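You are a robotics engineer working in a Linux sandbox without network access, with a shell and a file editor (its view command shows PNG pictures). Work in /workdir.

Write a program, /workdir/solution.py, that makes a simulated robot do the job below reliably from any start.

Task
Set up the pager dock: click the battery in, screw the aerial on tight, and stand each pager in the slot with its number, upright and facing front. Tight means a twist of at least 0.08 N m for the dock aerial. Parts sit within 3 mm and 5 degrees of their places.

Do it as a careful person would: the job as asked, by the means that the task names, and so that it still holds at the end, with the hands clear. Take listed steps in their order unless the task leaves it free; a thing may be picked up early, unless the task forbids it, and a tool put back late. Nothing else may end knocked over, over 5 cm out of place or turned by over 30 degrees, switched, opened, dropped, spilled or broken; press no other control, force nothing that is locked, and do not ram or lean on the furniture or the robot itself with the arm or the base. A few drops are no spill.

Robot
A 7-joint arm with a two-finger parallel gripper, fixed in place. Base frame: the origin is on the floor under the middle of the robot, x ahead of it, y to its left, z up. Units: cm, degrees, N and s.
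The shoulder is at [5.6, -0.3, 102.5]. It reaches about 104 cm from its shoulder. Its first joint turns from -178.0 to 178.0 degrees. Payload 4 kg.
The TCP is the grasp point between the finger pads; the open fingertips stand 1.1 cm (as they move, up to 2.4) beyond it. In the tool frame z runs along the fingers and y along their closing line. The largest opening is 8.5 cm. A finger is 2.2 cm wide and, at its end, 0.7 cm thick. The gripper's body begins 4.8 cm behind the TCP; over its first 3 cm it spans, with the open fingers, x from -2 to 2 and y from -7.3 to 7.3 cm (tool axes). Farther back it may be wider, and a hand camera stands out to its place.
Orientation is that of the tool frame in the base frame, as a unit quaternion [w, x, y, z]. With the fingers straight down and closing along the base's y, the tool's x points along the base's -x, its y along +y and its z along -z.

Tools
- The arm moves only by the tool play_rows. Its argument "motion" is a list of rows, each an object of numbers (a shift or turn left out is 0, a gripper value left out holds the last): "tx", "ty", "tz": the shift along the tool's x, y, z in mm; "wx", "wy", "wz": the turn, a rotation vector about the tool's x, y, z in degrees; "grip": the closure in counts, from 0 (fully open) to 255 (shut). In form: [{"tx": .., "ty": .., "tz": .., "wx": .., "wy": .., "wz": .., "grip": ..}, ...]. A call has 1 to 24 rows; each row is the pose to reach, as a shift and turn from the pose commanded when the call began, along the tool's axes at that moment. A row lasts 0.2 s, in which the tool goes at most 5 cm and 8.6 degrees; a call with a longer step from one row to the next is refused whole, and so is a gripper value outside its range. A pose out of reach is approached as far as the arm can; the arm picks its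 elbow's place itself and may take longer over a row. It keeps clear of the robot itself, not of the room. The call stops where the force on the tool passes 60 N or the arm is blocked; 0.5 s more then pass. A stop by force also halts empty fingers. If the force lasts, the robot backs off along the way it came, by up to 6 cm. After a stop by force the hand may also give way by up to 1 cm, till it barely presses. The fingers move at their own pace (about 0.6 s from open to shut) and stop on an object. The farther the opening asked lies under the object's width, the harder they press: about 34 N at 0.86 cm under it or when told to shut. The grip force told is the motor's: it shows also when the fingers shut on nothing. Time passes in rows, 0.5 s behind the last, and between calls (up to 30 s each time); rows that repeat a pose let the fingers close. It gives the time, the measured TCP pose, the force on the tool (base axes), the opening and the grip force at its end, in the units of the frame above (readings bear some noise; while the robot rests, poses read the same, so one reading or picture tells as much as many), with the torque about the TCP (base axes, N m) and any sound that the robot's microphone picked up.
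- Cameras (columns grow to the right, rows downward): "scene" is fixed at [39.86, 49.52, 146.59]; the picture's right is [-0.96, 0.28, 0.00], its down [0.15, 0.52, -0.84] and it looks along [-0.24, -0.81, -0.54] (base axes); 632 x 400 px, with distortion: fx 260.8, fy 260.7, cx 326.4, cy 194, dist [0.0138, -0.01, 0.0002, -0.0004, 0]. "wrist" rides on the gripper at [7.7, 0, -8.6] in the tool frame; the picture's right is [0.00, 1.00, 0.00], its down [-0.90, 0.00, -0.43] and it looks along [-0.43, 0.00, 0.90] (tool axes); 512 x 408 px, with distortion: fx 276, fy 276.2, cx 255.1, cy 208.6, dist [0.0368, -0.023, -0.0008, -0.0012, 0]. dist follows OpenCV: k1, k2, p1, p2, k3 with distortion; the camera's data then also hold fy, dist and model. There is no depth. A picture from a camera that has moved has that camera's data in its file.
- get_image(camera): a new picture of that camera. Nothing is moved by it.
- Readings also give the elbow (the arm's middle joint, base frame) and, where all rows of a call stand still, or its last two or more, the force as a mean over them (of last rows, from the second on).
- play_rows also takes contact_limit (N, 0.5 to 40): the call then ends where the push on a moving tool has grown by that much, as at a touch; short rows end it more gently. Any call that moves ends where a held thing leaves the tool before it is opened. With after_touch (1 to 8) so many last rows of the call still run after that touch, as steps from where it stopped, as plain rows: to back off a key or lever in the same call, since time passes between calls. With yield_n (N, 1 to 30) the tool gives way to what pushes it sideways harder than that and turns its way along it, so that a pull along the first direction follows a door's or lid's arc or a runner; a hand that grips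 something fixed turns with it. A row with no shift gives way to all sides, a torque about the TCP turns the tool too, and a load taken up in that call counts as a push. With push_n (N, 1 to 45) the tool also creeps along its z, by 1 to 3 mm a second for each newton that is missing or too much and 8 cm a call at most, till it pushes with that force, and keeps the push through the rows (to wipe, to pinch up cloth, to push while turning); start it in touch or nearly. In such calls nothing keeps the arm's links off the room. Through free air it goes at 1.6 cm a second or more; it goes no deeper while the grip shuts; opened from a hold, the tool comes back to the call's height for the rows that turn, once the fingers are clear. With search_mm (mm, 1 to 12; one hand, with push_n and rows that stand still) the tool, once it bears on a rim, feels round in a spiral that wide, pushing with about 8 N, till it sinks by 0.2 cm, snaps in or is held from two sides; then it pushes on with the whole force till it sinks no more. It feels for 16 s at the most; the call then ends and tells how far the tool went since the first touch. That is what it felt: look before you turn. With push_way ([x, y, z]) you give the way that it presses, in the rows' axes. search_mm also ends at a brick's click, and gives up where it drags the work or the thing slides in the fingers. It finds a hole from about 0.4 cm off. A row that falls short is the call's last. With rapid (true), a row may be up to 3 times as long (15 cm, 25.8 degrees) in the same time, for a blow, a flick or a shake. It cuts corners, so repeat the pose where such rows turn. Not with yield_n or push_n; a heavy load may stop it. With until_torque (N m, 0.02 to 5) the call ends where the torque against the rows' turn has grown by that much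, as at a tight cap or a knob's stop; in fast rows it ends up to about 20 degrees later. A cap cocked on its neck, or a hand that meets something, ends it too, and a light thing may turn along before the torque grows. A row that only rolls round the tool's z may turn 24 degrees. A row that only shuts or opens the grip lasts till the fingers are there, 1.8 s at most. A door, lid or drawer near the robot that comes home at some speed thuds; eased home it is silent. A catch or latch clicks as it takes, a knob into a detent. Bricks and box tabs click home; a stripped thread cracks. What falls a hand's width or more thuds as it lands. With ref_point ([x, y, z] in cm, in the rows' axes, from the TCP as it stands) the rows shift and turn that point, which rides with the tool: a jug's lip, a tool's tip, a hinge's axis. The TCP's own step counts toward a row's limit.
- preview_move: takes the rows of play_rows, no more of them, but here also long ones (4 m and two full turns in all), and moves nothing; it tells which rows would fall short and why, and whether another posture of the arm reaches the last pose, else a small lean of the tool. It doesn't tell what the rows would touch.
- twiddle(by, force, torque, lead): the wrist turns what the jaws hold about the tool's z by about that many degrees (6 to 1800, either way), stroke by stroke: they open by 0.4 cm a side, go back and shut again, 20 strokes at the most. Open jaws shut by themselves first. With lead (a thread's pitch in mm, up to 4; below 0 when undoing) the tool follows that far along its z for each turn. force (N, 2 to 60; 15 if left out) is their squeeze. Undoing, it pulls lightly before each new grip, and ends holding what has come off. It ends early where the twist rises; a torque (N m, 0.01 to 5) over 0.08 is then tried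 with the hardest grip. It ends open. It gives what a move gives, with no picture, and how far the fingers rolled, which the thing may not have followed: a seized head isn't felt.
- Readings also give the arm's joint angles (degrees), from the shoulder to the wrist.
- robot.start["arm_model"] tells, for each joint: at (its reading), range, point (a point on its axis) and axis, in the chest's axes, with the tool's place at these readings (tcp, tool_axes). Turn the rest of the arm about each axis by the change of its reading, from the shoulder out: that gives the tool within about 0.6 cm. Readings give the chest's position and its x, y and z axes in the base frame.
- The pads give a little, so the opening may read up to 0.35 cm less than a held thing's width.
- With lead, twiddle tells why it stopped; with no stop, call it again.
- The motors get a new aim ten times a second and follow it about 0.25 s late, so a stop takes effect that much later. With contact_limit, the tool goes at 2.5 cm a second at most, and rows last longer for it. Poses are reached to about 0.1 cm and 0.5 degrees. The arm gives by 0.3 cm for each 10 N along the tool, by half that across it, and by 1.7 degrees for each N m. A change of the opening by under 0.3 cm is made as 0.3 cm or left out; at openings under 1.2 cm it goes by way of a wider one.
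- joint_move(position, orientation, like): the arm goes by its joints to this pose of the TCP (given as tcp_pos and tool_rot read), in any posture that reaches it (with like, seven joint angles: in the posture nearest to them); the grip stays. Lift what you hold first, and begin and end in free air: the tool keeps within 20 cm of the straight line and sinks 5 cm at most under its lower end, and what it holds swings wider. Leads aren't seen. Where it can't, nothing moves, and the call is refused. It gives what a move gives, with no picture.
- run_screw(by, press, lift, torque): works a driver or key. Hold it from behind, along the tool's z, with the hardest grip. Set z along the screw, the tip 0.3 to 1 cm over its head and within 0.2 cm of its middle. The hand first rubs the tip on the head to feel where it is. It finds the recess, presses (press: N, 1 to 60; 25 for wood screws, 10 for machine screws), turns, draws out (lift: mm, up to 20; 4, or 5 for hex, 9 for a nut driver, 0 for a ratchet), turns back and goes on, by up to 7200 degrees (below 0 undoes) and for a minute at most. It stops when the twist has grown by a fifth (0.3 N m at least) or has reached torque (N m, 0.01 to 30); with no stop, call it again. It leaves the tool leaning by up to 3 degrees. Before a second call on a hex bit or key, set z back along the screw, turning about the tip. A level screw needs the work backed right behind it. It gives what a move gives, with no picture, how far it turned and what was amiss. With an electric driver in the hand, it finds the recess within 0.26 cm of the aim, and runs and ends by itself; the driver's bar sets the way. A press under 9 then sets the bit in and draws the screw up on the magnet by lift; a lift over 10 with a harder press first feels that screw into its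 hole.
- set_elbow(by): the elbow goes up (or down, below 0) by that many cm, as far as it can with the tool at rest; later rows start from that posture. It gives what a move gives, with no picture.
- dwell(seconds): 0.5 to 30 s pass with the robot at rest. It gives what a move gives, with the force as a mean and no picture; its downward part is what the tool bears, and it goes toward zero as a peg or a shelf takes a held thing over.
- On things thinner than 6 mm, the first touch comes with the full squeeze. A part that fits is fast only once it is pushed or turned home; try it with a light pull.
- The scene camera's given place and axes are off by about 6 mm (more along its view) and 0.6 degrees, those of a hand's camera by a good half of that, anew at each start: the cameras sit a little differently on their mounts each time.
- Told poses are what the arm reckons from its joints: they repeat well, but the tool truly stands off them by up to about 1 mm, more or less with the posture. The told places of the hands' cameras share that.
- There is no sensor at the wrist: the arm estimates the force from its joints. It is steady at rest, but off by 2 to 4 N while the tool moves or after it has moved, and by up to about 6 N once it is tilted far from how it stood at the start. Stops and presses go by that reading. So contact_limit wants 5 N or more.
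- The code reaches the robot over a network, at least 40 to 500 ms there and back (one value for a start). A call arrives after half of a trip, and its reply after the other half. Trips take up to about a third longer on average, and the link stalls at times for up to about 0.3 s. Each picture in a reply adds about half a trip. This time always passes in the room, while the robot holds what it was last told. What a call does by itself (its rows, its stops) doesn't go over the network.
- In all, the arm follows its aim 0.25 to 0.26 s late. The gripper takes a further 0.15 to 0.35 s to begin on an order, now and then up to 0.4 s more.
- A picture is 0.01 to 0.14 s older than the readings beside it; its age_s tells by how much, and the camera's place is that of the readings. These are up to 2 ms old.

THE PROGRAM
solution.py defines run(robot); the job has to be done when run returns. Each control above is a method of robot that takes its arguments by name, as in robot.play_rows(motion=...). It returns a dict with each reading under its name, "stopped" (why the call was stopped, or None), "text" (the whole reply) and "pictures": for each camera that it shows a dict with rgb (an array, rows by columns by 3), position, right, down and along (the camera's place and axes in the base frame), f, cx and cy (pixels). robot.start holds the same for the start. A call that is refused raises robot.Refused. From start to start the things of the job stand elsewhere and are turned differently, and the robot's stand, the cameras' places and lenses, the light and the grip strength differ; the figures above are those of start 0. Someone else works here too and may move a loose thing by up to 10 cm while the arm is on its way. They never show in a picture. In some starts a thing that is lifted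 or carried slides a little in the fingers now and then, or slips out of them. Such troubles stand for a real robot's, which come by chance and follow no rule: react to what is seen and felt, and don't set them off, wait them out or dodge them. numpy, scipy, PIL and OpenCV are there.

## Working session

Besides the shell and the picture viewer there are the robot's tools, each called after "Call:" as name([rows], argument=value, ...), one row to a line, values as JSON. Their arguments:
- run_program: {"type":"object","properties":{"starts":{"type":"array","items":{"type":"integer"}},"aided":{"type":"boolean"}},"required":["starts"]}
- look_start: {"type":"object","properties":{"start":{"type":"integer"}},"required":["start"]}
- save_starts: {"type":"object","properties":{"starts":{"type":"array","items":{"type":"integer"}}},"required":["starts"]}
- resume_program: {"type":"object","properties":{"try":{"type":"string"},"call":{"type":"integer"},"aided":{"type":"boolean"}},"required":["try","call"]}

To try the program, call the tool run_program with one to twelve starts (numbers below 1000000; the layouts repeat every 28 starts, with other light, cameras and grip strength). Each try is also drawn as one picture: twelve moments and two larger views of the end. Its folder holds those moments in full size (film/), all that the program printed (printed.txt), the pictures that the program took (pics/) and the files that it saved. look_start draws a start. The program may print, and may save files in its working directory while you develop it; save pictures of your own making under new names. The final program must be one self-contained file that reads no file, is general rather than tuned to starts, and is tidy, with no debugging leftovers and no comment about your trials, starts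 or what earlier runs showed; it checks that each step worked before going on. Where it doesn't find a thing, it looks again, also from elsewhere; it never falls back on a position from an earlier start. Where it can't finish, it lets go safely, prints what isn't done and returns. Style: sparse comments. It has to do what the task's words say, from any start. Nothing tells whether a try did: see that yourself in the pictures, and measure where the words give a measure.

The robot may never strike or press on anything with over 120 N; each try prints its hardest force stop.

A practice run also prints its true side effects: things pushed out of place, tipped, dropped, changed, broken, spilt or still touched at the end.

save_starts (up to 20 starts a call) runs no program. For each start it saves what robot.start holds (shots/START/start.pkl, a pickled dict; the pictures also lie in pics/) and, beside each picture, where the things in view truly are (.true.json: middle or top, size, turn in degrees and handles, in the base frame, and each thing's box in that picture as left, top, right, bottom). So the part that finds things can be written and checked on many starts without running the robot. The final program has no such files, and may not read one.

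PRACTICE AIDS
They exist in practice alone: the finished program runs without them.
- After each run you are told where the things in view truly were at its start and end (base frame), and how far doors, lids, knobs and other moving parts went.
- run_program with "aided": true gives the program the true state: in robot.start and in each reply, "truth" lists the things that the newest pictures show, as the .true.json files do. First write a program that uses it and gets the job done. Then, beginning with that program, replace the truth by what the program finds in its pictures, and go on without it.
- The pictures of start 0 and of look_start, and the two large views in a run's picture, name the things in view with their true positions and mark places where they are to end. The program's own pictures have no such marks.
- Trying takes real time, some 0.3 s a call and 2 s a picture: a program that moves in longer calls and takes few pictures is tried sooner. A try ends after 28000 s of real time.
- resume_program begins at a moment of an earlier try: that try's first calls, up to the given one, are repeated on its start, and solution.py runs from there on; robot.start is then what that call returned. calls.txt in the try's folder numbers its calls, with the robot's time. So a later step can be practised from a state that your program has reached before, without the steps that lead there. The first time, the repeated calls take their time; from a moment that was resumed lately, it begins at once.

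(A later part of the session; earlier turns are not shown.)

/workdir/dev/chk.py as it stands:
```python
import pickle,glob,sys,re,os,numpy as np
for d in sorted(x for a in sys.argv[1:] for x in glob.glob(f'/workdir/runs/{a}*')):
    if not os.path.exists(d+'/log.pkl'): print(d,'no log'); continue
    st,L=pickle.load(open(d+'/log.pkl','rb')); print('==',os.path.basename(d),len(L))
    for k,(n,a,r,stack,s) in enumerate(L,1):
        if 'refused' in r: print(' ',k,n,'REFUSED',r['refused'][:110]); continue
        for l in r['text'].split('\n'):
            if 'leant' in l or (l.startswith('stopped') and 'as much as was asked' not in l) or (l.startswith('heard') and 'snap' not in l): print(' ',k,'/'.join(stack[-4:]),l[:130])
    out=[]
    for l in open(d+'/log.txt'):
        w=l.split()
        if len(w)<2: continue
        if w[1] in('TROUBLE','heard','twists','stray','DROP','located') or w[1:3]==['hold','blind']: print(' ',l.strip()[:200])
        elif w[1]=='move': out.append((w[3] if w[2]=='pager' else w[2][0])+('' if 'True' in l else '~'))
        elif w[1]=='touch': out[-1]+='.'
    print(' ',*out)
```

Call:
run_program(starts=[5,9,13,16,17,18,19,20,21,22,23,24], aided=true)

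```text
start 5: the program ran to its end; ended at 975 s after 455 calls; force stops 1, the hardest at 60 N; side effects: none; picture: runs/020_start5/film.png
truly, at the start (base frame, cm): number six pager middle [49.2, -54.2, 91.6], turned -178.0 degrees; number three pager middle [32.2, -41.8, 91.6], turned 171.0 degrees; number eight pager middle [23.7, -43.2, 91.6], turned -171.0 degrees; number one pager middle [15.9, -41.4, 91.6], turned 173.0 degrees; number four pager middle [7.9, -41.4, 91.6], turned -171.0 degrees; number seven pager middle [-0.6, -43.1, 91.6], turned -174.0 degrees; number two pager middle [32.7, -58.0, 91.6], turned -176.0 degrees; number five pager middle [-0.8, -58.7, 91.6], turned 171.0 degrees; dock battery middle [7.2, -74.9, 92.0], turned 176.0 degrees; dock aerial middle [38.8, -52.6, 94.4], turned 167.0 degrees; pager dock middle [19.0, -60.5, 93.1], turned -180.0 degrees; lid middle [35.0, -67.5, 111.9], turned 180.0 degrees
truly, at the end (base frame, cm): number six pager middle [15.4, -56.1, 97.7], turned 180.0 degrees; number three pager middle [22.5, -59.5, 97.7], turned 180.0 degrees; number eight pager middle [15.3, -62.9, 97.7], turned 180.0 degrees; number one pager middle [22.6, -52.7, 97.7], turned 180.0 degrees; number four pager middle [22.5, -62.9, 97.7], turned 180.0 degrees; number seven pager middle [15.4, -59.5, 97.7], turned 180.0 degrees; number two pager middle [22.6, -56.1, 97.7], turned 180.0 degrees; number five pager middle [15.4, -52.7, 97.7], turned 180.0 degrees; dock battery middle [22.0, -68.0, 94.2], turned 180.0 degrees; dock aerial middle [13.5, -68.2, 97.0], turned 107.0 degrees; pager dock middle [19.0, -60.5, 93.1], turned 180.0 degrees; lid middle [35.0, -67.5, 111.9], turned 180.0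 degrees; water bottle middle [35.0, -67.5, 101.5], turned -180.0 degrees; rubber stamp middle [23.0, -76.0, 94.8], turned -180.0 degrees; lid middle [46.0, -67.6, 102.5], turned -180.0 degrees; takeaway cup middle [46.0, -67.5, 96.5], turned -180.0 degrees
truly, parts that move: microwave door turns from 0 (shut) to 100 (open) degrees: 0 at the start, 0 to 0 on the way, 0 at the end; power slider slides from 0 (shut) to 12 (open) mm: 12 at the start, 12 to 12 on the way, 12 at the end; print key slides from 0 (shut) to 2 (open) mm: -0 at the start, -0 to -0 on the way, -0 at the end; paper lid turns from 0 (shut) to 100 (open) degrees: -0 at the start, -0 to -0 on the way, -0 at the end; ink pad lid turns from 0 (shut) to 180 (open) degrees: 180 at the start, 180 to 180 on the way, 180 at the end
Trouble: the battery isn't where it was.
Trouble: the pager 3 isn't where it was.
The dock is set up.
cpu 44

start 9: the program ran to its end; ended at 919 s after 434 calls; force stops 0; side effects: none; picture: runs/020_start9/film.png
truly, at the start (base frame, cm): number six pager middle [42.1, -42.4, 91.6], turned -161.0 degrees; number three pager middle [32.0, -42.7, 91.6], turned 163.0 degrees; number eight pager middle [23.0, -40.8, 91.6], turned 170.0 degrees; number one pager middle [15.7, -42.8, 91.6], turned -178.0 degrees; number four pager middle [8.8, -42.6, 91.6], turned -177.0 degrees; number seven pager middle [-0.7, -42.2, 91.6], turned -179.0 degrees; number two pager middle [33.2, -54.7, 91.6], turned -167.0 degrees; number five pager middle [2.8, -54.1, 91.6], turned 156.0 degrees; dock battery middle [3.3, -71.7, 92.0], turned -156.0 degrees; dock aerial middle [41.6, -56.2, 94.4], turned 161.0 degrees; pager dock middle [19.0, -60.5, 93.1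], turned 180.0 degrees; lid middle [35.0, -67.5, 111.9], turned 180.0 degrees; water bottle middle [35.0, -67.5, 101.5], turned 180.0 degrees
truly, at the end (base frame, cm): number six pager middle [15.4, -56.0, 97.7], turned 179.0 degrees; number three pager middle [22.6, -59.6, 97.7], turned 179.0 degrees; number eight pager middle [15.3, -62.9, 97.7], turned 179.0 degrees; number one pager middle [22.6, -52.8, 97.7], turned 179.0 degrees; number four pager middle [22.5, -63.0, 97.7], turned 179.0 degrees; number seven pager middle [15.4, -59.5, 97.7], turned 179.0 degrees; number two pager middle [22.6, -56.2, 97.7], turned 179.0 degrees; number five pager middle [15.4, -52.7, 97.7], turned 179.0 degrees; dock battery middle [21.8, -68.0, 94.4], turned 179.0 degrees; dock aerial middle [13.3, -68.1, 97.0], turned 101.0 degrees; pager dock middle [18.9, -60.5, 93.1], turned 179.0 degrees; lid middle [35.0, -67.5, 111.9], turned 180.0 degrees; water bottle middle [35.0, -67.5, 101.5], turned 180.0 degrees; rubber stamp middle [23.0, -76.0, 94.8], turned 180.0 degrees; lid middle [46.0, -67.7, 102.5], turned 180.0 degrees; takeaway cup middle [46.0, -67.5, 96.5], turned 180.0 degrees
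truly, parts that move: microwave door turns from 0 (shut) to 100 (open) degrees: 0 at the start, 0 to 0 on the way, 0 at the end; power slider slides from 0 (shut) to 12 (open) mm: 12 at the start, 12 to 12 on the way, 12 at the end; print key slides from 0 (shut) to 2 (open) mm: -0 at the start, -0 to -0 on the way, -0 at the end; paper lid turns from 0 (shut) to 100 (open) degrees: -0 at the start, -0 to -0 on the way, -0 at the end
The dock is set up.
cpu 41

start 13: the program ran to its end; ended at 2655 s after 1171 calls; force stops 2, the hardest at 87 N; side effects: none; picture: runs/020_start13/film.png
truly, at the start (base frame, cm): number six pager middle [53.8, -5.5, 91.6], turned -119.0 degrees; number three pager middle [44.4, -13.3, 91.6], turned -131.0 degrees; number eight pager middle [38.8, -21.2, 91.6], turned -137.0 degrees; number one pager middle [34.9, -26.7, 91.6], turned -140.0 degrees; number four pager middle [29.3, -30.9, 91.6], turned -132.0 degrees; number seven pager middle [21.1, -37.0, 91.6], turned -140.0 degrees; number two pager middle [56.1, -23.2, 91.6], turned -125.0 degrees; number five pager middle [37.8, -47.6, 91.6], turned -113.0 degrees; dock battery middle [44.7, -55.4, 92.0], turned 23.0 degrees; dock aerial middle [59.2, -12.4, 94.4], turned -139.0 degrees; pager dock middle [49.2, -36.4, 93.1], turned -135.0 degrees; lid middle [65.4, -30.0, 111.9], turned -135.0 degrees
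truly, at the end (base frame, cm): number six pager middle [49.3, -30.1, 97.7], turned -163.0 degrees; number three pager middle [57.2, -31.2, 97.7], turned -163.0 degrees; number eight pager middle [51.3, -36.6, 97.7], turned -163.0 degrees; number one pager middle [55.1, -24.7, 97.7], turned -162.0 degrees; number four pager middle [58.2, -34.5, 97.7], turned -162.0 degrees; number seven pager middle [50.3, -33.4, 97.7], turned -163.0 degrees; number two pager middle [56.1, -27.9, 97.7], turned -162.0 degrees; number five pager middle [48.3, -26.9, 97.7], turned -162.0 degrees; dock battery middle [59.1, -39.5, 94.2], turned -162.0 degrees; dock aerial middle [51.1, -42.3, 97.0], turned 149.0 degrees; lid middle [65.8, -30.0, 111.9], turned -134.0 degrees; water bottle middle [65.8, -30.0, 101.5], turned -134.0 degrees; pager dock middle [54.0, -33.3, 93.1], turned -163.0 degrees; lid middle [73.3, -22.4, 102.5], turned -135.0 degrees; takeaway cup middle [73.2, -22.3, 96.5], turned -135.0 degrees; rubber stamp middle [62.9, -44.5, 94.8], turned -135.0 degrees
truly, parts that move: microwave door turns from 0 (shut) to 100 (open) degrees: 0 at the start, 0 to 0 on the way, 0 at the end; power slider slides from 0 (shut) to 12 (open) mm: 12 at the start, 12 to 12 on the way, 12 at the end; print key slides from 0 (shut) to 2 (open) mm: -0 at the start, -0 to -0 on the way, -0 at the end; paper lid turns from 0 (shut) to 100 (open) degrees: -0 at the start, -0 to -0 on the way, -0 at the end
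Trouble: the arm was stopped on its way.
Trouble: the pager 1 isn't in the fingers.
Trouble: the pager 5 doesn't go into its place.
Trouble: the arm was stopped on its way.
The dock is set up.
cpu 225

start 16: the program ran to its end; ended at 890 s after 426 calls; force stops 0; side effects: none; picture: runs/020_start16/film.png
truly, at the start (base frame, cm): number six pager middle [56.9, -10.2, 91.6], turned -156.0 degrees; number three pager middle [44.8, -14.1, 91.6], turned -121.0 degrees; number eight pager middle [40.7, -20.6, 91.6], turned -131.0 degrees; number one pager middle [35.4, -24.8, 91.6], turned -136.0 degrees; number four pager middle [29.1, -30.1, 91.6], turned -134.0 degrees; number seven pager middle [23.9, -38.2, 91.6], turned -138.0 degrees; number two pager middle [54.0, -22.3, 91.6], turned -135.0 degrees; number five pager middle [33.5, -44.9, 91.6], turned -140.0 degrees; dock battery middle [39.5, -52.3, 92.0], turned 141.0 degrees; dock aerial middle [64.4, -15.2, 94.4], turned -144.0 degrees; lid middle [65.4, -30.0, 111.9], turned -135.0 degrees; pager dock middle [49.2, -36.4, 93.1], turned -135.0 degrees; water bottle middle [65.4, -30.0, 101.5], turned -135.0 degrees; lid middle [73.3, -22.4, 102.5], turned -135.0 degrees; takeaway cup middle [73.2, -22.3, 96.5], turned -135.0 degrees; rubber stamp middle [62.9, -44.5, 94.8], turned -135.0 degrees
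truly, at the end (base frame, cm): number six pager middle [43.5, -35.9, 97.7], turned -135.0 degrees; number three pager middle [51.0, -33.2, 97.7], turned -135.0 degrees; number eight pager middle [48.3, -40.6, 97.7], turned -135.0 degrees; number one pager middle [46.2, -28.3, 97.7], turned -135.0 degrees; number four pager middle [53.4, -35.6, 97.7], turned -135.0 degrees; number seven pager middle [46.0, -38.3, 97.7], turned -135.0 degrees; number two pager middle [48.6, -30.7, 97.7], turned -135.0 degrees; number five pager middle [41.2, -33.4, 97.7], turned -135.0 degrees; dock battery middle [56.6, -39.6, 94.2], turned -135.0 degrees; dock aerial middle [50.7, -45.7, 97.0], turned 172.0 degrees; pager dock middle [49.2, -36.4, 93.1], turned -135.0 degrees; lid middle [65.4, -30.0, 111.9], turned -135.0 degrees; water bottle middle [65.4, -30.0, 101.5], turned -135.0 degrees; rubber stamp middle [62.9, -44.5, 94.8], turned -135.0 degrees; lid middle [73.3, -22.4, 102.5], turned -135.0 degrees; takeaway cup middle [73.2, -22.3, 96.5], turned -135.0 degrees
truly, parts that move: power slider slides from 0 (shut) to 12 (open) mm: 12 at the start, 12 to 12 on the way, 12 at the end; print key slides from 0 (shut) to 2 (open) mm: -0 at the start, -0 to -0 on the way, -0 at the end; microwave door turns from 0 (shut) to 100 (open) degrees: 0 at the start, 0 to 0 on the way, 0 at the end; paper lid turns from 0 (shut) to 100 (open) degrees: -0 at the start, -0 to -0 on the way, -0 at the end
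The dock is set up.
cpu 49

start 17: the program ran to its end; ended at 813 s after 442 calls; force stops 0; side effects: none; picture: runs/020_start17/film.png
truly, at the start (base frame, cm): number six pager middle [53.8, -14.5, 91.6], turned -120.0 degrees; number three pager middle [43.3, -21.4, 91.6], turned -141.0 degrees; number eight pager middle [40.6, -28.2, 91.6], turned -132.0 degrees; number one pager middle [34.5, -31.9, 91.6], turned -138.0 degrees; number four pager middle [29.7, -36.4, 91.6], turned -137.0 degrees; number seven pager middle [23.8, -44.1, 91.6], turned -135.0 degrees; number two pager middle [53.7, -29.1, 91.6], turned -136.0 degrees; number five pager middle [38.9, -52.8, 91.6], turned -129.0 degrees; dock battery middle [43.9, -60.9, 92.0], turned -155.0 degrees; dock aerial middle [61.2, -22.8, 94.4], turned -132.0 degrees
truly, at the end (base frame, cm): number six pager middle [43.4, -42.8, 97.7], turned -136.0 degrees; number three pager middle [50.9, -40.1, 97.7], turned -135.0 degrees; number eight pager middle [48.2, -47.6, 97.7], turned -136.0 degrees; number one pager middle [46.2, -35.2, 97.7], turned -136.0 degrees; number four pager middle [53.3, -42.6, 97.7], turned -135.0 degrees; number seven pager middle [45.8, -45.2, 97.7], turned -136.0 degrees; number two pager middle [48.5, -37.7, 97.7], turned -136.0 degrees; number five pager middle [41.0, -40.3, 97.7], turned -135.0 degrees; dock battery middle [56.4, -46.6, 94.2], turned -135.0 degrees; dock aerial middle [50.5, -52.7, 97.0], turned -147.0 degrees; lid middle [65.4, -37.1, 111.9], turned -135.0 degrees; pager dock middle [49.0, -43.4, 93.1], turned -136.0 degrees; water bottle middle [65.4, -37.1, 101.5], turned -135.0 degrees; lid middle [73.3, -29.4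, 102.5], turned -135.0 degrees; rubber stamp middle [62.9, -51.6, 94.8], turned -135.0 degrees; takeaway cup middle [73.2, -29.3, 96.5], turned -135.0 degrees
truly, parts that move: power slider slides from 0 (shut) to 12 (open) mm: 12 at the start, 12 to 12 on the way, 12 at the end; print key slides from 0 (shut) to 2 (open) mm: -0 at the start, -0 to -0 on the way, -0 at the end; microwave door turns from 0 (shut) to 100 (open) degrees: 0 at the start, 0 to 0 on the way, 0 at the end; paper lid turns from 0 (shut) to 100 (open) degrees: -0 at the start, -0 to -0 on the way, -0 at the end
The dock is set up.
cpu 50

start 18: the program ran to its end; ended at 999 s after 515 calls; force stops 0; side effects: none; picture: runs/020_start18/film.png
truly, at the start (base frame, cm): number six pager middle [53.8, -11.3, 91.6], turned -132.0 degrees; number three pager middle [48.3, -17.0, 91.6], turned -126.0 degrees; number eight pager middle [44.4, -25.3, 91.6], turned -133.0 degrees; number one pager middle [37.6, -28.4, 91.6], turned -131.0 degrees; number four pager middle [32.0, -33.7, 91.6], turned -116.0 degrees; number seven pager middle [26.8, -40.5, 91.6], turned -139.0 degrees; number two pager middle [60.7, -26.8, 91.6], turned -117.0 degrees; number five pager middle [39.6, -47.0, 91.6], turned -130.0 degrees; dock battery middle [43.9, -55.9, 92.0], turned -103.0 degrees; dock aerial middle [62.2, -18.8, 91.8], turned 12.0 degrees
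truly, at the end (base frame, cm): number six pager middle [47.0, -39.3, 97.7], turned -135.0 degrees; number three pager middle [54.5, -36.6, 97.7], turned -135.0 degrees; number eight pager middle [51.8, -44.1, 97.7], turned -135.0 degrees; number one pager middle [49.8, -31.8, 97.7], turned -135.0 degrees; number four pager middle [56.9, -39.1, 97.7], turned -135.0 degrees; number seven pager middle [49.4, -41.7, 97.7], turned -135.0 degrees; number two pager middle [52.1, -34.3, 97.7], turned -135.0 degrees; number five pager middle [44.6, -36.9, 97.7], turned -135.0 degrees; dock battery middle [60.0, -43.1, 94.2], turned -135.0 degrees; dock aerial middle [54.1, -49.2, 97.0], turned -95.0 degrees; pager dock middle [52.6, -39.9, 93.1], turned -135.0 degrees; lid middle [68.9, -33.6, 111.9], turned -135.0 degrees; water bottle middle [68.9, -33.6, 101.5], turned -135.0 degrees; rubber stamp middle [66.5, -48.1, 94.8], turned -135.0 degrees; lid middle [76.8, -25.9, 102.5], turned -135.0 degrees; takeaway cup middle [76.7, -25.8, 96.5], turned -135.0 degrees
truly, parts that move: power slider slides from 0 (shut) to 12 (open) mm: 12 at the start, 12 to 12 on the way, 12 at the end; print key slides from 0 (shut) to 2 (open) mm: -0 at the start, -0 to -0 on the way, -0 at the end; microwave door turns from 0 (shut) to 100 (open) degrees: 0 at the start, 0 to 0 on the way, 0 at the end; right bench cupboard door turns from 0 (shut) to 108 (open) degrees: 0 at the start, 0 to 0 on the way, 0 at the end
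Trouble: the arm was stopped on its way.
Trouble: the arm was stopped on its way.
Trouble: the pager 4 isn't in the fingers.
The dock is set up.
cpu 69

start 19: the program ran to its end; ended at 865 s after 414 calls; force stops 0; side effects: none; picture: runs/020_start19/film.png
truly, at the start (base frame, cm): number six pager middle [41.7, -45.8, 91.6], turned 158.0 degrees; number three pager middle [32.2, -43.0, 91.6], turned -177.0 degrees; number eight pager middle [23.1, -41.8, 91.6], turned 172.0 degrees; number one pager middle [16.1, -42.3, 91.6], turned -177.0 degrees; number four pager middle [9.0, -43.3, 91.6], turned -173.0 degrees; number seven pager middle [1.5, -41.7, 91.6], turned -174.0 degrees; number two pager middle [32.4, -57.5, 91.6], turned -177.0 degrees; number five pager middle [-0.6, -56.3, 91.6], turned 167.0 degrees; dock battery middle [1.9, -70.1, 92.0], turned 175.0 degrees; dock aerial middle [43.5, -57.5, 94.4], turned -165.0 degrees; microwave door middle [-30.4, -65.8, 99.1], turned to 0.0 degrees (shut 0.0, open 100.0); pager dock middle [19.0, -60.5, 93.1], turned 180.0 degrees
truly, at the end (base frame, cm): number six pager middle [15.4, -56.2, 97.7], turned 180.0 degrees; number three pager middle [22.6, -59.6, 97.7], turned -180.0 degrees; number eight pager middle [15.4, -62.9, 97.7], turned 180.0 degrees; number one pager middle [22.7, -52.8, 97.7], turned 180.0 degrees; number four pager middle [22.6, -63.0, 97.7], turned 180.0 degrees; number seven pager middle [15.4, -59.6, 97.7], turned 180.0 degrees; number two pager middle [22.6, -56.2, 97.7], turned 180.0 degrees; number five pager middle [15.5, -52.8, 97.7], turned 180.0 degrees; dock battery middle [21.9, -68.1, 94.3], turned 180.0 degrees; dock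 aerial middle [13.4, -68.2, 97.0], turned 165.0 degrees; pager dock middle [19.0, -60.5, 93.1], turned 180.0 degrees; lid middle [35.0, -67.5, 111.9], turned 180.0 degrees; water bottle middle [35.0, -67.5, 101.5], turned 180.0 degrees; rubber stamp middle [23.0, -76.0, 94.8], turned 180.0 degrees; lid middle [46.0, -67.7, 102.5], turned 180.0 degrees; power slider middle [9.0, -90.8, 102.6], slid to 1.2 (shut 0.0, open 1.2)
truly, parts that move: microwave door turns from 0 (shut) to 100 (open) degrees: 0 at the start, 0 to 0 on the way, 0 at the end; power slider slides from 0 (shut) to 12 (open) mm: 12 at the start, 12 to 12 on the way, 12 at the end; print key slides from 0 (shut) to 2 (open) mm: -0 at the start, -0 to -0 on the way, -0 at the end; paper lid turns from 0 (shut) to 100 (open) degrees: -0 at the start, -0 to -0 on the way, -0 at the end
The dock is set up.
cpu 44

start 20: the program ran to its end; ended at 965 s after 533 calls; force stops 0; side effects: none; picture: runs/020_start20/film.png
truly, at the start (base frame, cm): number six pager middle [57.2, -7.8, 91.6], turned -161.0 degrees; number three pager middle [46.1, -13.4, 91.6], turned -133.0 degrees; number eight pager middle [39.5, -19.8, 91.6], turned -132.0 degrees; number one pager middle [34.8, -26.0, 91.6], turned -135.0 degrees; number four pager middle [27.7, -29.5, 91.6], turned -135.0 degrees; number seven pager middle [21.7, -35.8, 91.6], turned -125.0 degrees; number two pager middle [57.1, -23.8, 91.6], turned -147.0 degrees; number five pager middle [39.7, -51.0, 91.6], turned -113.0 degrees; dock battery middle [56.1, -54.8, 92.0], turned 42.0 degrees; dock aerial middle [62.2, -16.3, 94.4], turned -153.0 degrees; lid middle [65.4, -30.0, 111.9], turned -135.0 degrees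; water bottle middle [65.4, -30.0, 101.5], turned -135.0 degrees; lid middle [73.3, -22.4, 102.5], turned -135.0 degrees; pager dock middle [49.2, -36.4, 93.1], turned -135.0 degrees; takeaway cup middle [73.2, -22.3, 96.5], turned -135.0 degrees; rubber stamp middle [62.9, -44.5, 94.8], turned -135.0 degrees
truly, at the end (base frame, cm): number six pager middle [43.5, -35.8, 97.7], turned -135.0 degrees; number three pager middle [51.0, -33.2, 97.7], turned -135.0 degrees; number eight pager middle [48.3, -40.7, 97.7], turned -135.0 degrees; number one pager middle [46.2, -28.4, 97.7], turned -135.0 degrees; number four pager middle [53.4, -35.6, 97.7], turned -135.0 degrees; number seven pager middle [45.9, -38.3, 97.7], turned -135.0 degrees; number two pager middle [48.6, -30.7, 97.7], turned -135.0 degrees; number five pager middle [41.1, -33.4, 97.7], turned -135.0 degrees; dock battery middle [56.6, -39.6, 94.2], turned -135.0 degrees; dock aerial middle [50.7, -45.7, 97.0], turned 132.0 degrees; pager dock middle [49.1, -36.4, 93.1], turned -135.0 degrees; lid middle [65.4, -30.0, 111.9], turned -135.0 degrees; water bottle middle [65.4, -30.0, 101.5], turned -135.0 degrees; rubber stamp middle [62.9, -44.5, 94.8], turned -135.0 degrees; lid middle [73.3, -22.4, 102.5], turned -135.0 degrees; takeaway cup middle [73.2, -22.3, 96.5], turned -135.0 degrees
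truly, parts that move: power slider slides from 0 (shut) to 12 (open) mm: 12 at the start, 12 to 12 on the way, 12 at the end; print key slides from 0 (shut) to 2 (open) mm: -0 at the start, -0 to -0 on the way, -0 at the end; microwave door turns from 0 (shut) to 100 (open) degrees: 0 at the start, 0 to 0 on the way, 0 at the end; paper lid turns from 0 (shut) to 100 (open) degrees: -0 at the start, -0 to -0 on the way, -0 at the end
Trouble: the pager 8 isn't where it was.
The dock is set up.
cpu 59

start 21: the program ran to its end; ended at 784 s after 409 calls; force stops 0; side effects: none; picture: runs/020_start21/film.png
truly, at the start (base frame, cm): number six pager middle [58.6, -13.0, 91.6], turned -143.0 degrees; number three pager middle [53.2, -21.0, 91.6], turned -163.0 degrees; number eight pager middle [47.5, -27.1, 91.6], turned -135.0 degrees; number one pager middle [41.3, -32.3, 91.6], turned -144.0 degrees; number four pager middle [35.6, -37.8, 91.6], turned -132.0 degrees; number seven pager middle [30.3, -44.6, 91.6], turned -114.0 degrees; number two pager middle [62.6, -30.0, 91.6], turned -145.0 degrees; number five pager middle [38.9, -52.9, 91.6], turned -141.0 degrees; dock battery middle [49.8, -57.2, 92.0], turned -148.0 degrees; dock aerial middle [69.2, -23.1, 94.4], turned -114.0 degrees
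truly, at the end (base frame, cm): number six pager middle [50.4, -42.8, 97.7], turned -136.0 degrees; number three pager middle [58.0, -40.2, 97.7], turned -136.0 degrees; number eight pager middle [55.2, -47.6, 97.7], turned -136.0 degrees; number one pager middle [53.3, -35.3, 97.7], turned -136.0 degrees; number four pager middle [60.4, -42.7, 97.7], turned -136.0 degrees; number seven pager middle [52.8, -45.2, 97.7], turned -136.0 degrees; number two pager middle [55.7, -37.7, 97.7], turned -136.0 degrees; number five pager middle [48.1, -40.3, 97.7], turned -136.0 degrees; dock battery middle [63.4, -46.6, 94.3], turned -136.0 degrees; dock aerial middle [57.5, -52.7, 97.0], turned -130.0 degrees; pager dock middle [56.1, -43.4, 93.1], turned -136.0 degrees; lid middle [72.5, -37.1, 111.9], turned -135.0 degrees; water bottle middle [72.5, -37.1, 101.5], turned -135.0 degrees; rubber stamp middle [70.0, -51.6, 94.8], turned -135.0 degrees; lid middle [80.4, -29.4, 102.5], turned -135.0 degrees; takeaway cup middle [80.3, -29.3, 96.5], turned -135.0 degrees
truly, parts that move: microwave door turns from 0 (shut) to 100 (open) degrees: 0 at the start, 0 to 0 on the way, 0 at the end; power slider slides from 0 (shut) to 12 (open) mm: 12 at the start, 12 to 12 on the way, 12 at the end; print key slides from 0 (shut) to 2 (open) mm: -0 at the start, -0 to -0 on the way, -0 at the end; paper lid turns from 0 (shut) to 100 (open) degrees: -0 at the start, -0 to -0 on the way, -0 at the end
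The dock is set up.
cpu 40

start 22: the program ran to its end; ended at 885 s after 455 calls; force stops 0; side effects: none; picture: runs/020_start22/film.png
truly, at the start (base frame, cm): number six pager middle [51.6, -47.5, 91.6], turned -163.0 degrees; number three pager middle [36.5, -42.3, 91.6], turned -178.0 degrees; number eight pager middle [27.8, -41.7, 91.6], turned -173.0 degrees; number one pager middle [21.0, -42.6, 91.6], turned 178.0 degrees; number four pager middle [14.2, -41.0, 91.6], turned -178.0 degrees; number seven pager middle [6.3, -42.4, 91.6], turned -169.0 degrees; number two pager middle [37.5, -55.7, 91.6], turned -175.0 degrees; number five pager middle [6.6, -54.5, 91.6], turned 151.0 degrees; dock battery middle [10.5, -76.1, 92.0], turned 175.0 degrees; dock aerial middle [44.4, -48.1, 94.4], turned -179.0 degrees; pager dock middle [24.0, -60.5, 93.1], turned 180.0 degrees; lid middle [40.0, -67.5, 111.9], turned 180.0 degrees; water bottle middle [40.0, -67.5, 101.5], turned 180.0 degrees
truly, at the end (base frame, cm): number six pager middle [20.3, -56.1, 97.7], turned 180.0 degrees; number three pager middle [27.5, -59.5, 97.7], turned 180.0 degrees; number eight pager middle [20.3, -62.9, 97.7], turned 180.0 degrees; number one pager middle [27.6, -52.7, 97.7], turned 180.0 degrees; number four pager middle [27.5, -62.9, 97.7], turned 180.0 degrees; number seven pager middle [20.3, -59.5, 97.7], turned 180.0 degrees; number two pager middle [27.5, -56.1, 97.7], turned 180.0 degrees; number five pager middle [20.3, -52.7, 97.7], turned 180.0 degrees; dock battery middle [26.9, -68.0, 94.2], turned 180.0 degrees; dock aerial middle [18.4, -68.1, 97.0], turned 150.0 degrees; lid middle [40.0, -67.5, 111.9], turned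 180.0 degrees; pager dock middle [23.9, -60.5, 93.1], turned 180.0 degrees; water bottle middle [40.0, -67.5, 101.5], turned 180.0 degrees; rubber stamp middle [28.0, -76.0, 94.8], turned 180.0 degrees; lid middle [51.0, -67.7, 102.5], turned 180.0 degrees; takeaway cup middle [51.0, -67.5, 96.5], turned 180.0 degrees
truly, parts that move: microwave door turns from 0 (shut) to 100 (open) degrees: 0 at the start, 0 to 0 on the way, 0 at the end; power slider slides from 0 (shut) to 12 (open) mm: 12 at the start, 12 to 12 on the way, 12 at the end; print key slides from 0 (shut) to 2 (open) mm: -0 at the start, -0 to -0 on the way, -0 at the end; paper lid turns from 0 (shut) to 100 (open) degrees: -0 at the start, -0 to -0 on the way, -0 at the end; ink pad lid turns from 0 (shut) to 180 (open) degrees: 180 at the start, 180 to 180 on the way, 180 at the end
Trouble: the battery isn't where it was.
Trouble: the battery isn't where it was.
The dock is set up.
cpu 41

start 23: the program ran to its end; ended at 902 s after 459 calls; force stops 0; side effects: none; picture: runs/020_start23/film.png
truly, at the start (base frame, cm): number six pager middle [64.5, -15.9, 91.6], turned -135.0 degrees; number three pager middle [46.9, -17.9, 91.6], turned -144.0 degrees; number eight pager middle [40.7, -27.6, 91.6], turned -148.0 degrees; number one pager middle [34.1, -32.6, 91.6], turned -138.0 degrees; number four pager middle [29.3, -38.3, 91.6], turned -129.0 degrees; number seven pager middle [22.2, -43.2, 91.6], turned -142.0 degrees; number two pager middle [57.1, -28.9, 91.6], turned -131.0 degrees; number five pager middle [34.9, -53.0, 91.6], turned -153.0 degrees; dock battery middle [52.7, -59.2, 92.0], turned -140.0 degrees; dock aerial middle [63.8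, -26.3, 94.4], turned -108.0 degrees; lid middle [65.4, -37.1, 111.9], turned -135.0 degrees; lid middle [73.3, -29.4, 102.5], turned -135.0 degrees; water bottle middle [65.4, -37.1, 101.5], turned -135.0 degrees; takeaway cup middle [73.2, -29.3, 96.5], turned -135.0 degrees; pager dock middle [49.2, -43.5, 93.1], turned -135.0 degrees; taped box of rice middle [83.8, -18.7, 93.4], turned -132.0 degrees
truly, at the end (base frame, cm): number six pager middle [43.5, -42.9, 97.7], turned -136.0 degrees; number three pager middle [51.0, -40.3, 97.7], turned -135.0 degrees; number eight pager middle [48.3, -47.7, 97.7], turned -135.0 degrees; number one pager middle [46.3, -35.4, 97.7], turned -135.0 degrees; number four pager middle [53.4, -42.7, 97.7], turned -135.0 degrees; number seven pager middle [45.9, -45.3, 97.7], turned -135.0 degrees; number two pager middle [48.7, -37.8, 97.7], turned -136.0 degrees; number five pager middle [41.1, -40.5, 97.7], turned -136.0 degrees; dock battery middle [56.5, -46.7, 94.3], turned -135.0 degrees; dock aerial middle [50.6, -52.8, 97.0], turned -124.0 degrees; pager dock middle [49.1, -43.5, 93.1], turned -136.0 degrees; lid middle [65.4, -37.1, 111.9], turned -135.0 degrees; water bottle middle [65.4, -37.1, 101.5], turned -135.0 degrees; rubber stamp middle [62.9, -51.6, 94.8], turned -135.0 degrees; lid middle [73.3, -29.4, 102.5], turned -135.0 degrees; takeaway cup middle [73.2, -29.3, 96.5], turned -135.0 degrees
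truly, parts that move: power slider slides from 0 (shut) to 12 (open) mm: 12 at the start, 12 to 12 on the way, 12 at the end; print key slides from 0 (shut) to 2 (open) mm: -0 at the start, -0 to -0 on the way, -0 at the end; microwave door turns from 0 (shut) to 100 (open) degrees: 0 at the start, 0 to 0 on the way, 0 at the end
Trouble: the pager 2 isn't in the fingers.
Trouble: the arm was stopped on its way.
The dock is set up.
cpu 51

start 24: the program ran to its end; ended at 966 s after 490 calls; force stops 0; side effects: none; picture: runs/020_start24/film.png
truly, at the start (base frame, cm): number six pager middle [48.2, -13.8, 91.6], turned -125.0 degrees; number three pager middle [42.4, -18.1, 91.6], turned -133.0 degrees; number eight pager middle [37.4, -24.0, 91.6], turned -125.0 degrees; number one pager middle [30.6, -27.0, 91.6], turned -135.0 degrees; number four pager middle [24.7, -33.1, 91.6], turned -140.0 degrees; number seven pager middle [20.2, -39.7, 91.6], turned -140.0 degrees; number two pager middle [52.2, -26.1, 91.6], turned -136.0 degrees; number five pager middle [29.9, -48.2, 91.6], turned -147.0 degrees; dock battery middle [35.9, -57.1, 92.0], turned -154.0 degrees; dock aerial middle [57.8, -20.4, 91.8], turned 46.0 degrees
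truly, at the end (base frame, cm): number six pager middle [40.0, -39.4, 97.7], turned -135.0 degrees; number three pager middle [47.5, -36.6, 97.7], turned -135.0 degrees; number eight pager middle [44.8, -44.1, 97.7], turned -135.0 degrees; number one pager middle [42.7, -31.9, 97.7], turned -135.0 degrees; number four pager middle [49.9, -39.1, 97.7], turned -135.0 degrees; number seven pager middle [42.4, -41.8, 97.7], turned -135.0 degrees; number two pager middle [45.1, -34.2, 97.7], turned -135.0 degrees; number five pager middle [37.5, -37.0, 97.7], turned -135.0 degrees; dock battery middle [53.0, -43.1, 94.2], turned -135.0 degrees; dock aerial middle [47.2, -49.2, 97.0], turned -176.0 degrees; lid middle [61.9, -33.6, 111.9], turned -135.0 degrees; pager dock middle [45.6, -39.9, 93.1], turned -135.0 degrees; water bottle middle [61.9, -33.6, 101.5], turned -135.0 degrees; lid middle [69.8, -25.9, 102.5], turned -135.0 degrees; rubber stamp middle [59.4, -48.1, 94.8], turned -135.0 degrees; takeaway cup middle [69.7, -25.8, 96.5], turned -135.0 degrees
truly, parts that move: microwave door turns from 0 (shut) to 100 (open) degrees: 0 at the start, 0 to 0 on the way, 0 at the end; power slider slides from 0 (shut) to 12 (open) mm: 12 at the start, 12 to 12 on the way, 12 at the end; print key slides from 0 (shut) to 2 (open) mm: -0 at the start, -0 to -0 on the way, -0 at the end; paper lid turns from 0 (shut) to 100 (open) degrees: -0 at the start, -0 to -0 on the way, -0 at the end; kitchen scale tare button slides from 0 (shut) to 2 (open) mm: -0 at the start, -0 to -0 on the way, -0 at the end
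Trouble: the aerial isn't in the fingers.
Trouble: the arm was stopped on its way.
The dock is set up.
cpu 67
```

```bash
cd /workdir; python dev/chk.py 020 | grep -v twists | sed 's/; the commanded pose.*//; s/<genexpr>\///' | cut -c1-170
```

```text
== 020_start13 1171
  219 by_rows/follow/glide stopped in row 5: the held thing left the tool
  370 joint_move REFUSED it found no way there; nothing moved
  408 fetch/pick/rise/glide stopped in row 4: the held thing left the tool
  476 insert/line_up/settle/glide stopped in row 1: the force on the tool passed its limit at 87 N (the readings are from after the stop)
  477 insert/line_up/settle/glide stopped in row 4: the force on the tool passed its limit at 86 N (the readings are from after the stop)
  565 by_rows/follow/glide stopped in row 4: the held thing left the tool
  628 joint_move REFUSED it found no way there; nothing moved
  630 joint_move REFUSED it found no way there; nothing moved
  632 joint_move REFUSED it found no way there; nothing moved
  634 joint_move REFUSED it found no way there; nothing moved
  636 joint_move REFUSED it found no way there; nothing moved
  697 joint_move REFUSED it found no way there; nothing moved
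  699 joint_move REFUSED it found no way there; nothing moved
  701 joint_move REFUSED it found no way there; nothing moved
  703 joint_move REFUSED it found no way there; nothing moved
  705 joint_move REFUSED it found no way there; nothing moved
  762 joint_move REFUSED it found no way there; nothing moved
  764 joint_move REFUSED it found no way there; nothing moved
  766 joint_move REFUSED it found no way there; nothing moved
  768 joint_move REFUSED it found no way there; nothing moved
  770 joint_move REFUSED it found no way there; nothing moved
  831 joint_move REFUSED it found no way there; nothing moved
  833 joint_move REFUSED it found no way there; nothing moved
  835 joint_move REFUSED it found no way there; nothing moved
  837 joint_move REFUSED it found no way there; nothing moved
  839 joint_move REFUSED it found no way there; nothing moved
  898 joint_move REFUSED it found no way there; nothing moved
  900 joint_move REFUSED it found no way there; nothing moved
  902 joint_move REFUSED it found no way there; nothing moved
  904 joint_move REFUSED it found no way there; nothing moved
  906 joint_move REFUSED it found no way there; nothing moved
  961 joint_move REFUSED it found no way there; nothing moved
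  963 joint_move REFUSED it found no way there; nothing moved
  965 joint_move REFUSED it found no way there; nothing moved
  967 joint_move REFUSED it found no way there; nothing moved
  969 joint_move REFUSED it found no way there; nothing moved
  1029 joint_move REFUSED it found no way there; nothing moved
  1031 joint_move REFUSED it found no way there; nothing moved
  1033 joint_move REFUSED it found no way there; nothing moved
  1035 joint_move REFUSED it found no way there; nothing moved
  1037 joint_move REFUSED it found no way there; nothing moved
  1096 joint_move REFUSED it found no way there; nothing moved
  1098 joint_move REFUSED it found no way there; nothing moved
  1100 joint_move REFUSED it found no way there; nothing moved
  1102 joint_move REFUSED it found no way there; nothing moved
  1104 joint_move REFUSED it found no way there; nothing moved
  219 TROUBLE the arm was stopped on its way
  408 TROUBLE the pager 1 isn't in the fingers
  540 TROUBLE the pager 5 doesn't go into its place
  565 TROUBLE the arm was stopped on its way
  613 stray pager 5 [[0.36, 0.11], [0.15, 0.05], [0.41, 0.15], [0.17, 0.17]]
  616 stray pager 5 [[0.33, 0.14], [0.13, 0.11], [0.5, 0.11], [-0.01, 0.07], [0.46, 0.11], [0.09, 0.06]]
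  624 stray pager 5 [[0.2, 0.23], [0.43, 0.2], [0.19, 0.32], [0.32, 0.16], [0.44, 0.31], [0.36, 0.13]]
  626 stray pager 5 [[0.53, 0.17], [0.39, 0.08], [0.53, 0.14], [0.41, 0.1], [0.41, 0.1], [0.35, 0.08]]
  680 stray pager 5 [[0.07, 0.23], [0.22, 0.17], [0.13, 0.19], [0.2, 0.24]]
  683 stray pager 5 [[0.48, 0.14], [0.14, 0.07], [0.46, 0.11], [0.27, 0.09], [0.4, 0.15], [0.3, 0.07]]
  692 stray pager 5 [[0.21, 0.24], [0.35, 0.17], [0.34, 0.19], [0.35, 0.17]]
  695 stray pager 5 [[0.52, 0.17], [0.4, 0.08], [0.5, 0.15], [0.4, 0.06], [0.48, 0.13], [0.38, 0.1]]
  746 stray pager 5 [[0.2, 0.22], [0.18, 0.18], [0.51, 0.11], [0.19, 0.1], [0.38, 0.12], [0.28, 0.16]]
  749 stray pager 5 [[0.42, 0.13], [0.05, 0.06], [0.34, 0.16], [0.12, 0.18], [0.48, 0.11], [0.22, 0.11]]
  757 stray pager 5 [[0.18, 0.24], [0.36, 0.16], [0.3, 0.2], [0.37, 0.19], [0.4, 0.22], [0.31, 0.11]]
  760 stray pager 5 [[0.5, 0.16], [0.41, 0.07], [0.52, 0.14], [0.27, 0.08], [0.51, 0.15], [0.34, 0.11]]
  814 stray pager 5 [[0.39, 0.12], [0.2, 0.03], [0.46, 0.15], [0.28, 0.15], [0.36, 0.17], [0.33, 0.09]]
  817 stray pager 5 [[0.4, 0.1], [0.25, 0.07], [0.35, 0.12], [0.06, 0.06], [0.41, 0.1], [0.26, 0.11]]
  826 stray pager 5 [[0.05, 0.25], [0.35, 0.16], [-0.06, 0.21], [0.28, 0.18], [0.49, 0.17], [0.41, 0.18]]
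  829 stray pager 5 [[0.49, 0.12], [0.4, 0.08], [0.44, 0.18], [0.39, 0.09], [0.55, 0.12], [0.41, 0.08]]
  883 stray pager 5 [[0.36, 0.31], [0.22, 0.11], [-0.05, 0.19], [0.23, 0.16], [0.47, 0.19], [0.08, 0.08]]
  886 stray pager 5 [[0.49, 0.13], [0.13, 0.15], [0.48, 0.14], [0.31, 0.06], [0.39, 0.12], [0.05, 0.05]]
  894 stray pager 5 [[0.06, 0.21], [0.37, 0.15], [0.21, 0.2], [0.35, 0.17], [0.15, 0.17], [0.37, 0.14]]
  896 stray pager 5 [[0.53, 0.17], [0.4, 0.07], [0.43, 0.16], [0.34, 0.08], [0.56, 0.11], [0.44, 0.08]]
  946 stray pager 5 [[0.05, 0.24], [0.21, 0.18], [0.38, 0.18], [0.36, 0.08], [0.38, 0.16], [0.24, 0.07]]
  949 stray pager 5 [[0.47, 0.14], [0.11, 0.23], [0.51, 0.17], [-0.02, 0.18], [0.44, 0.13], [0.06, 0.15]]
  957 stray pager 5 [[0.22, 0.25], [0.33, 0.16], [0.0, 0.25], [0.33, 0.15], [0.43, 0.28], [0.35, 0.13]]
  959 stray pager 5 [[0.3, 0.16], [0.28, 0.08], [0.56, 0.12], [0.42, 0.12], [0.54, 0.09], [0.36, 0.1]]
  1012 stray pager 5 [[0.55, 0.11], [0.31, 0.07], [0.47, 0.2], [0.31, 0.09], [0.49, 0.11], [0.24, 0.13]]
  1015 stray pager 5 [[0.42, 0.13], [0.03, 0.06], [0.5, 0.14], [0.16, 0.07], [0.42, 0.14], [0.21, 0.06]]
  1024 stray pager 5 [[0.19, 0.25], [0.43, 0.17], [0.44, 0.28], [0.37, 0.14], [0.42, 0.24], [0.38, 0.14]]
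  1027 stray pager 5 [[0.51, 0.19], [0.38, 0.08], [0.54, 0.14], [0.41, 0.12], [0.4, 0.13], [0.28, 0.09]]
  1080 stray pager 5 [[0.33, 0.15], [0.23, 0.09], [0.24, 0.16], [0.34, 0.08], [0.38, 0.1], [0.06, 0.09]]
  1083 stray pager 5 [[0.39, 0.13], [0.2, 0.06], [0.48, 0.09], [-0.02, 0.08], [0.37, 0.18], [-0.0, 0.15]]
  1091 stray pager 5 [[0.4, 0.17], [0.43, 0.17], [0.42, 0.2], [0.44, 0.13], [0.39, 0.12], [0.46, 0.14]]
  1094 stray pager 5 [[0.39, 0.12], [0.3, 0.09], [0.54, 0.11], [0.43, 0.12], [0.3, 0.14], [0.29, 0.09]]
  1148 stray pager 5 [[0.64, 0.55], [0.17, 0.14], [0.18, 0.25], [0.37, 0.18], [0.25, 0.25], [0.37, 0.19]]
  b~ b. a. 4 4. 8. 3. 7. 2~ 2. 6~ 6. 1~ 1 1. 5~ 5............. 5 5. 5. 5. 5. 5. 5. 5. 5. 5. 5.
== 020_start16 426
  335 joint_move REFUSED it found no way there; nothing moved
  b. a. 4. 8. 3. 7. 2~ 2. 6~ 6. 1~ 1. 5~ 5.
== 020_start17 442
  b. a. 4. 8~ 8. 3. 7. 2~ 2. 6~ 6. 1~ 1. 5~ 5.
== 020_start18 515
  68 by_rows/follow/glide stopped in row 17: the held thing left the tool
  253 by_rows/follow/glide stopped in row 21: the held thing left the tool
  302 fetch/pick/rise/glide stopped in row 4: the held thing left the tool
  442 joint_move REFUSED it found no way there; nothing moved
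  68 TROUBLE the arm was stopped on its way
  253 TROUBLE the arm was stopped on its way
  302 TROUBLE the pager 4 isn't in the fingers
  b. a~ a~ a~ a. 4 4~ 4 4. 8. 3. 7. 2~ 2. 6. 1. 5~ 5.
== 020_start19 414
  b. a. 4. 8. 3. 7. 2~ 2. 6~ 6. 1. 5~ 5.
== 020_start20 533
  276 joint_move REFUSED it found no way there; nothing moved
  278 joint_move REFUSED it found no way there; nothing moved
  280 joint_move REFUSED it found no way there; nothing moved
  282 joint_move REFUSED it found no way there; nothing moved
  284 joint_move REFUSED it found no way there; nothing moved
  286 joint_move REFUSED it found no way there; nothing moved
  416 joint_move REFUSED it found no way there; nothing moved
  418 joint_move REFUSED it found no way there; nothing moved
  420 joint_move REFUSED it found no way there; nothing moved
  423 joint_move REFUSED it found no way there; nothing moved
  424 joint_move REFUSED it found no way there; nothing moved
  426 joint_move REFUSED it found no way there; nothing moved
  428 joint_move REFUSED it found no way there; nothing moved
  430 joint_move REFUSED it found no way there; nothing moved
  432 joint_move REFUSED it found no way there; nothing moved
  434 joint_move REFUSED it found no way there; nothing moved
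  521 joint_move REFUSED it found no way there; nothing moved
  523 joint_move REFUSED it found no way there; nothing moved
  525 joint_move REFUSED it found no way there; nothing moved
  527 joint_move REFUSED it found no way there; nothing moved
  529 joint_move REFUSED it found no way there; nothing moved
  269 TROUBLE the pager 8 isn't where it was
  b~ b. a. 4. 8 8~ 8. 3. 7. 2~ 2. 6. 1~ 1. 5~ 5.
== 020_start21 409
  b. a. 4. 8. 3. 7. 2~ 2. 6~ 6. 1. 5~ 5.
== 020_start22 455
  63 fit_part/insert/click_home/press stopped in row 10: the arm was blocked (hand on something outside)
  38 TROUBLE the battery isn't where it was
  76 TROUBLE the battery isn't where it was
  b b. b b. a. 4. 8. 3. 7. 2~ 2. 6~ 6. 1. 5~ 5.
== 020_start23 459
  279 fetch/pick/rise/glide stopped in row 4: the held thing left the tool
  316 by_rows/follow/glide stopped in row 10: the held thing left the tool
  279 TROUBLE the pager 2 isn't in the fingers
  316 TROUBLE the arm was stopped on its way
  b. a. 4. 8. 3. 7. 2~ 2~ 2 2. 6~ 6. 1~ 1. 5~ 5.
== 020_start24 490
  80 fetch/pick/rise/glide stopped in row 4: the held thing left the tool
  251 by_rows/follow/glide heard: thud
  251 by_rows/follow/glide stopped in row 6: the held thing left the tool
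  80 TROUBLE the aerial isn't in the fingers
  251 TROUBLE the arm was stopped on its way
  b. a~ a~ a~ a. 4 4. 8. 3. 7. 2~ 2. 6~ 6. 1~ 1. 5~ 5.
== 020_start5 455
  47 fit_part/insert/click_home/press stopped in row 6: the force on the tool passed its limit at 60 N (the readings are from after the stop)
  58 TROUBLE the battery isn't where it was
  269 TROUBLE the pager 3 isn't where it was
  b. b b. a. 4. 8. 3 3. 7. 2~ 2. 6~ 6. 1. 5~ 5.
== 020_start9 434
  362 joint_move REFUSED it found no way there; nothing moved
  b... a. 4. 8. 3. 7. 2~ 2. 6~ 6. 1. 5~ 5.
```

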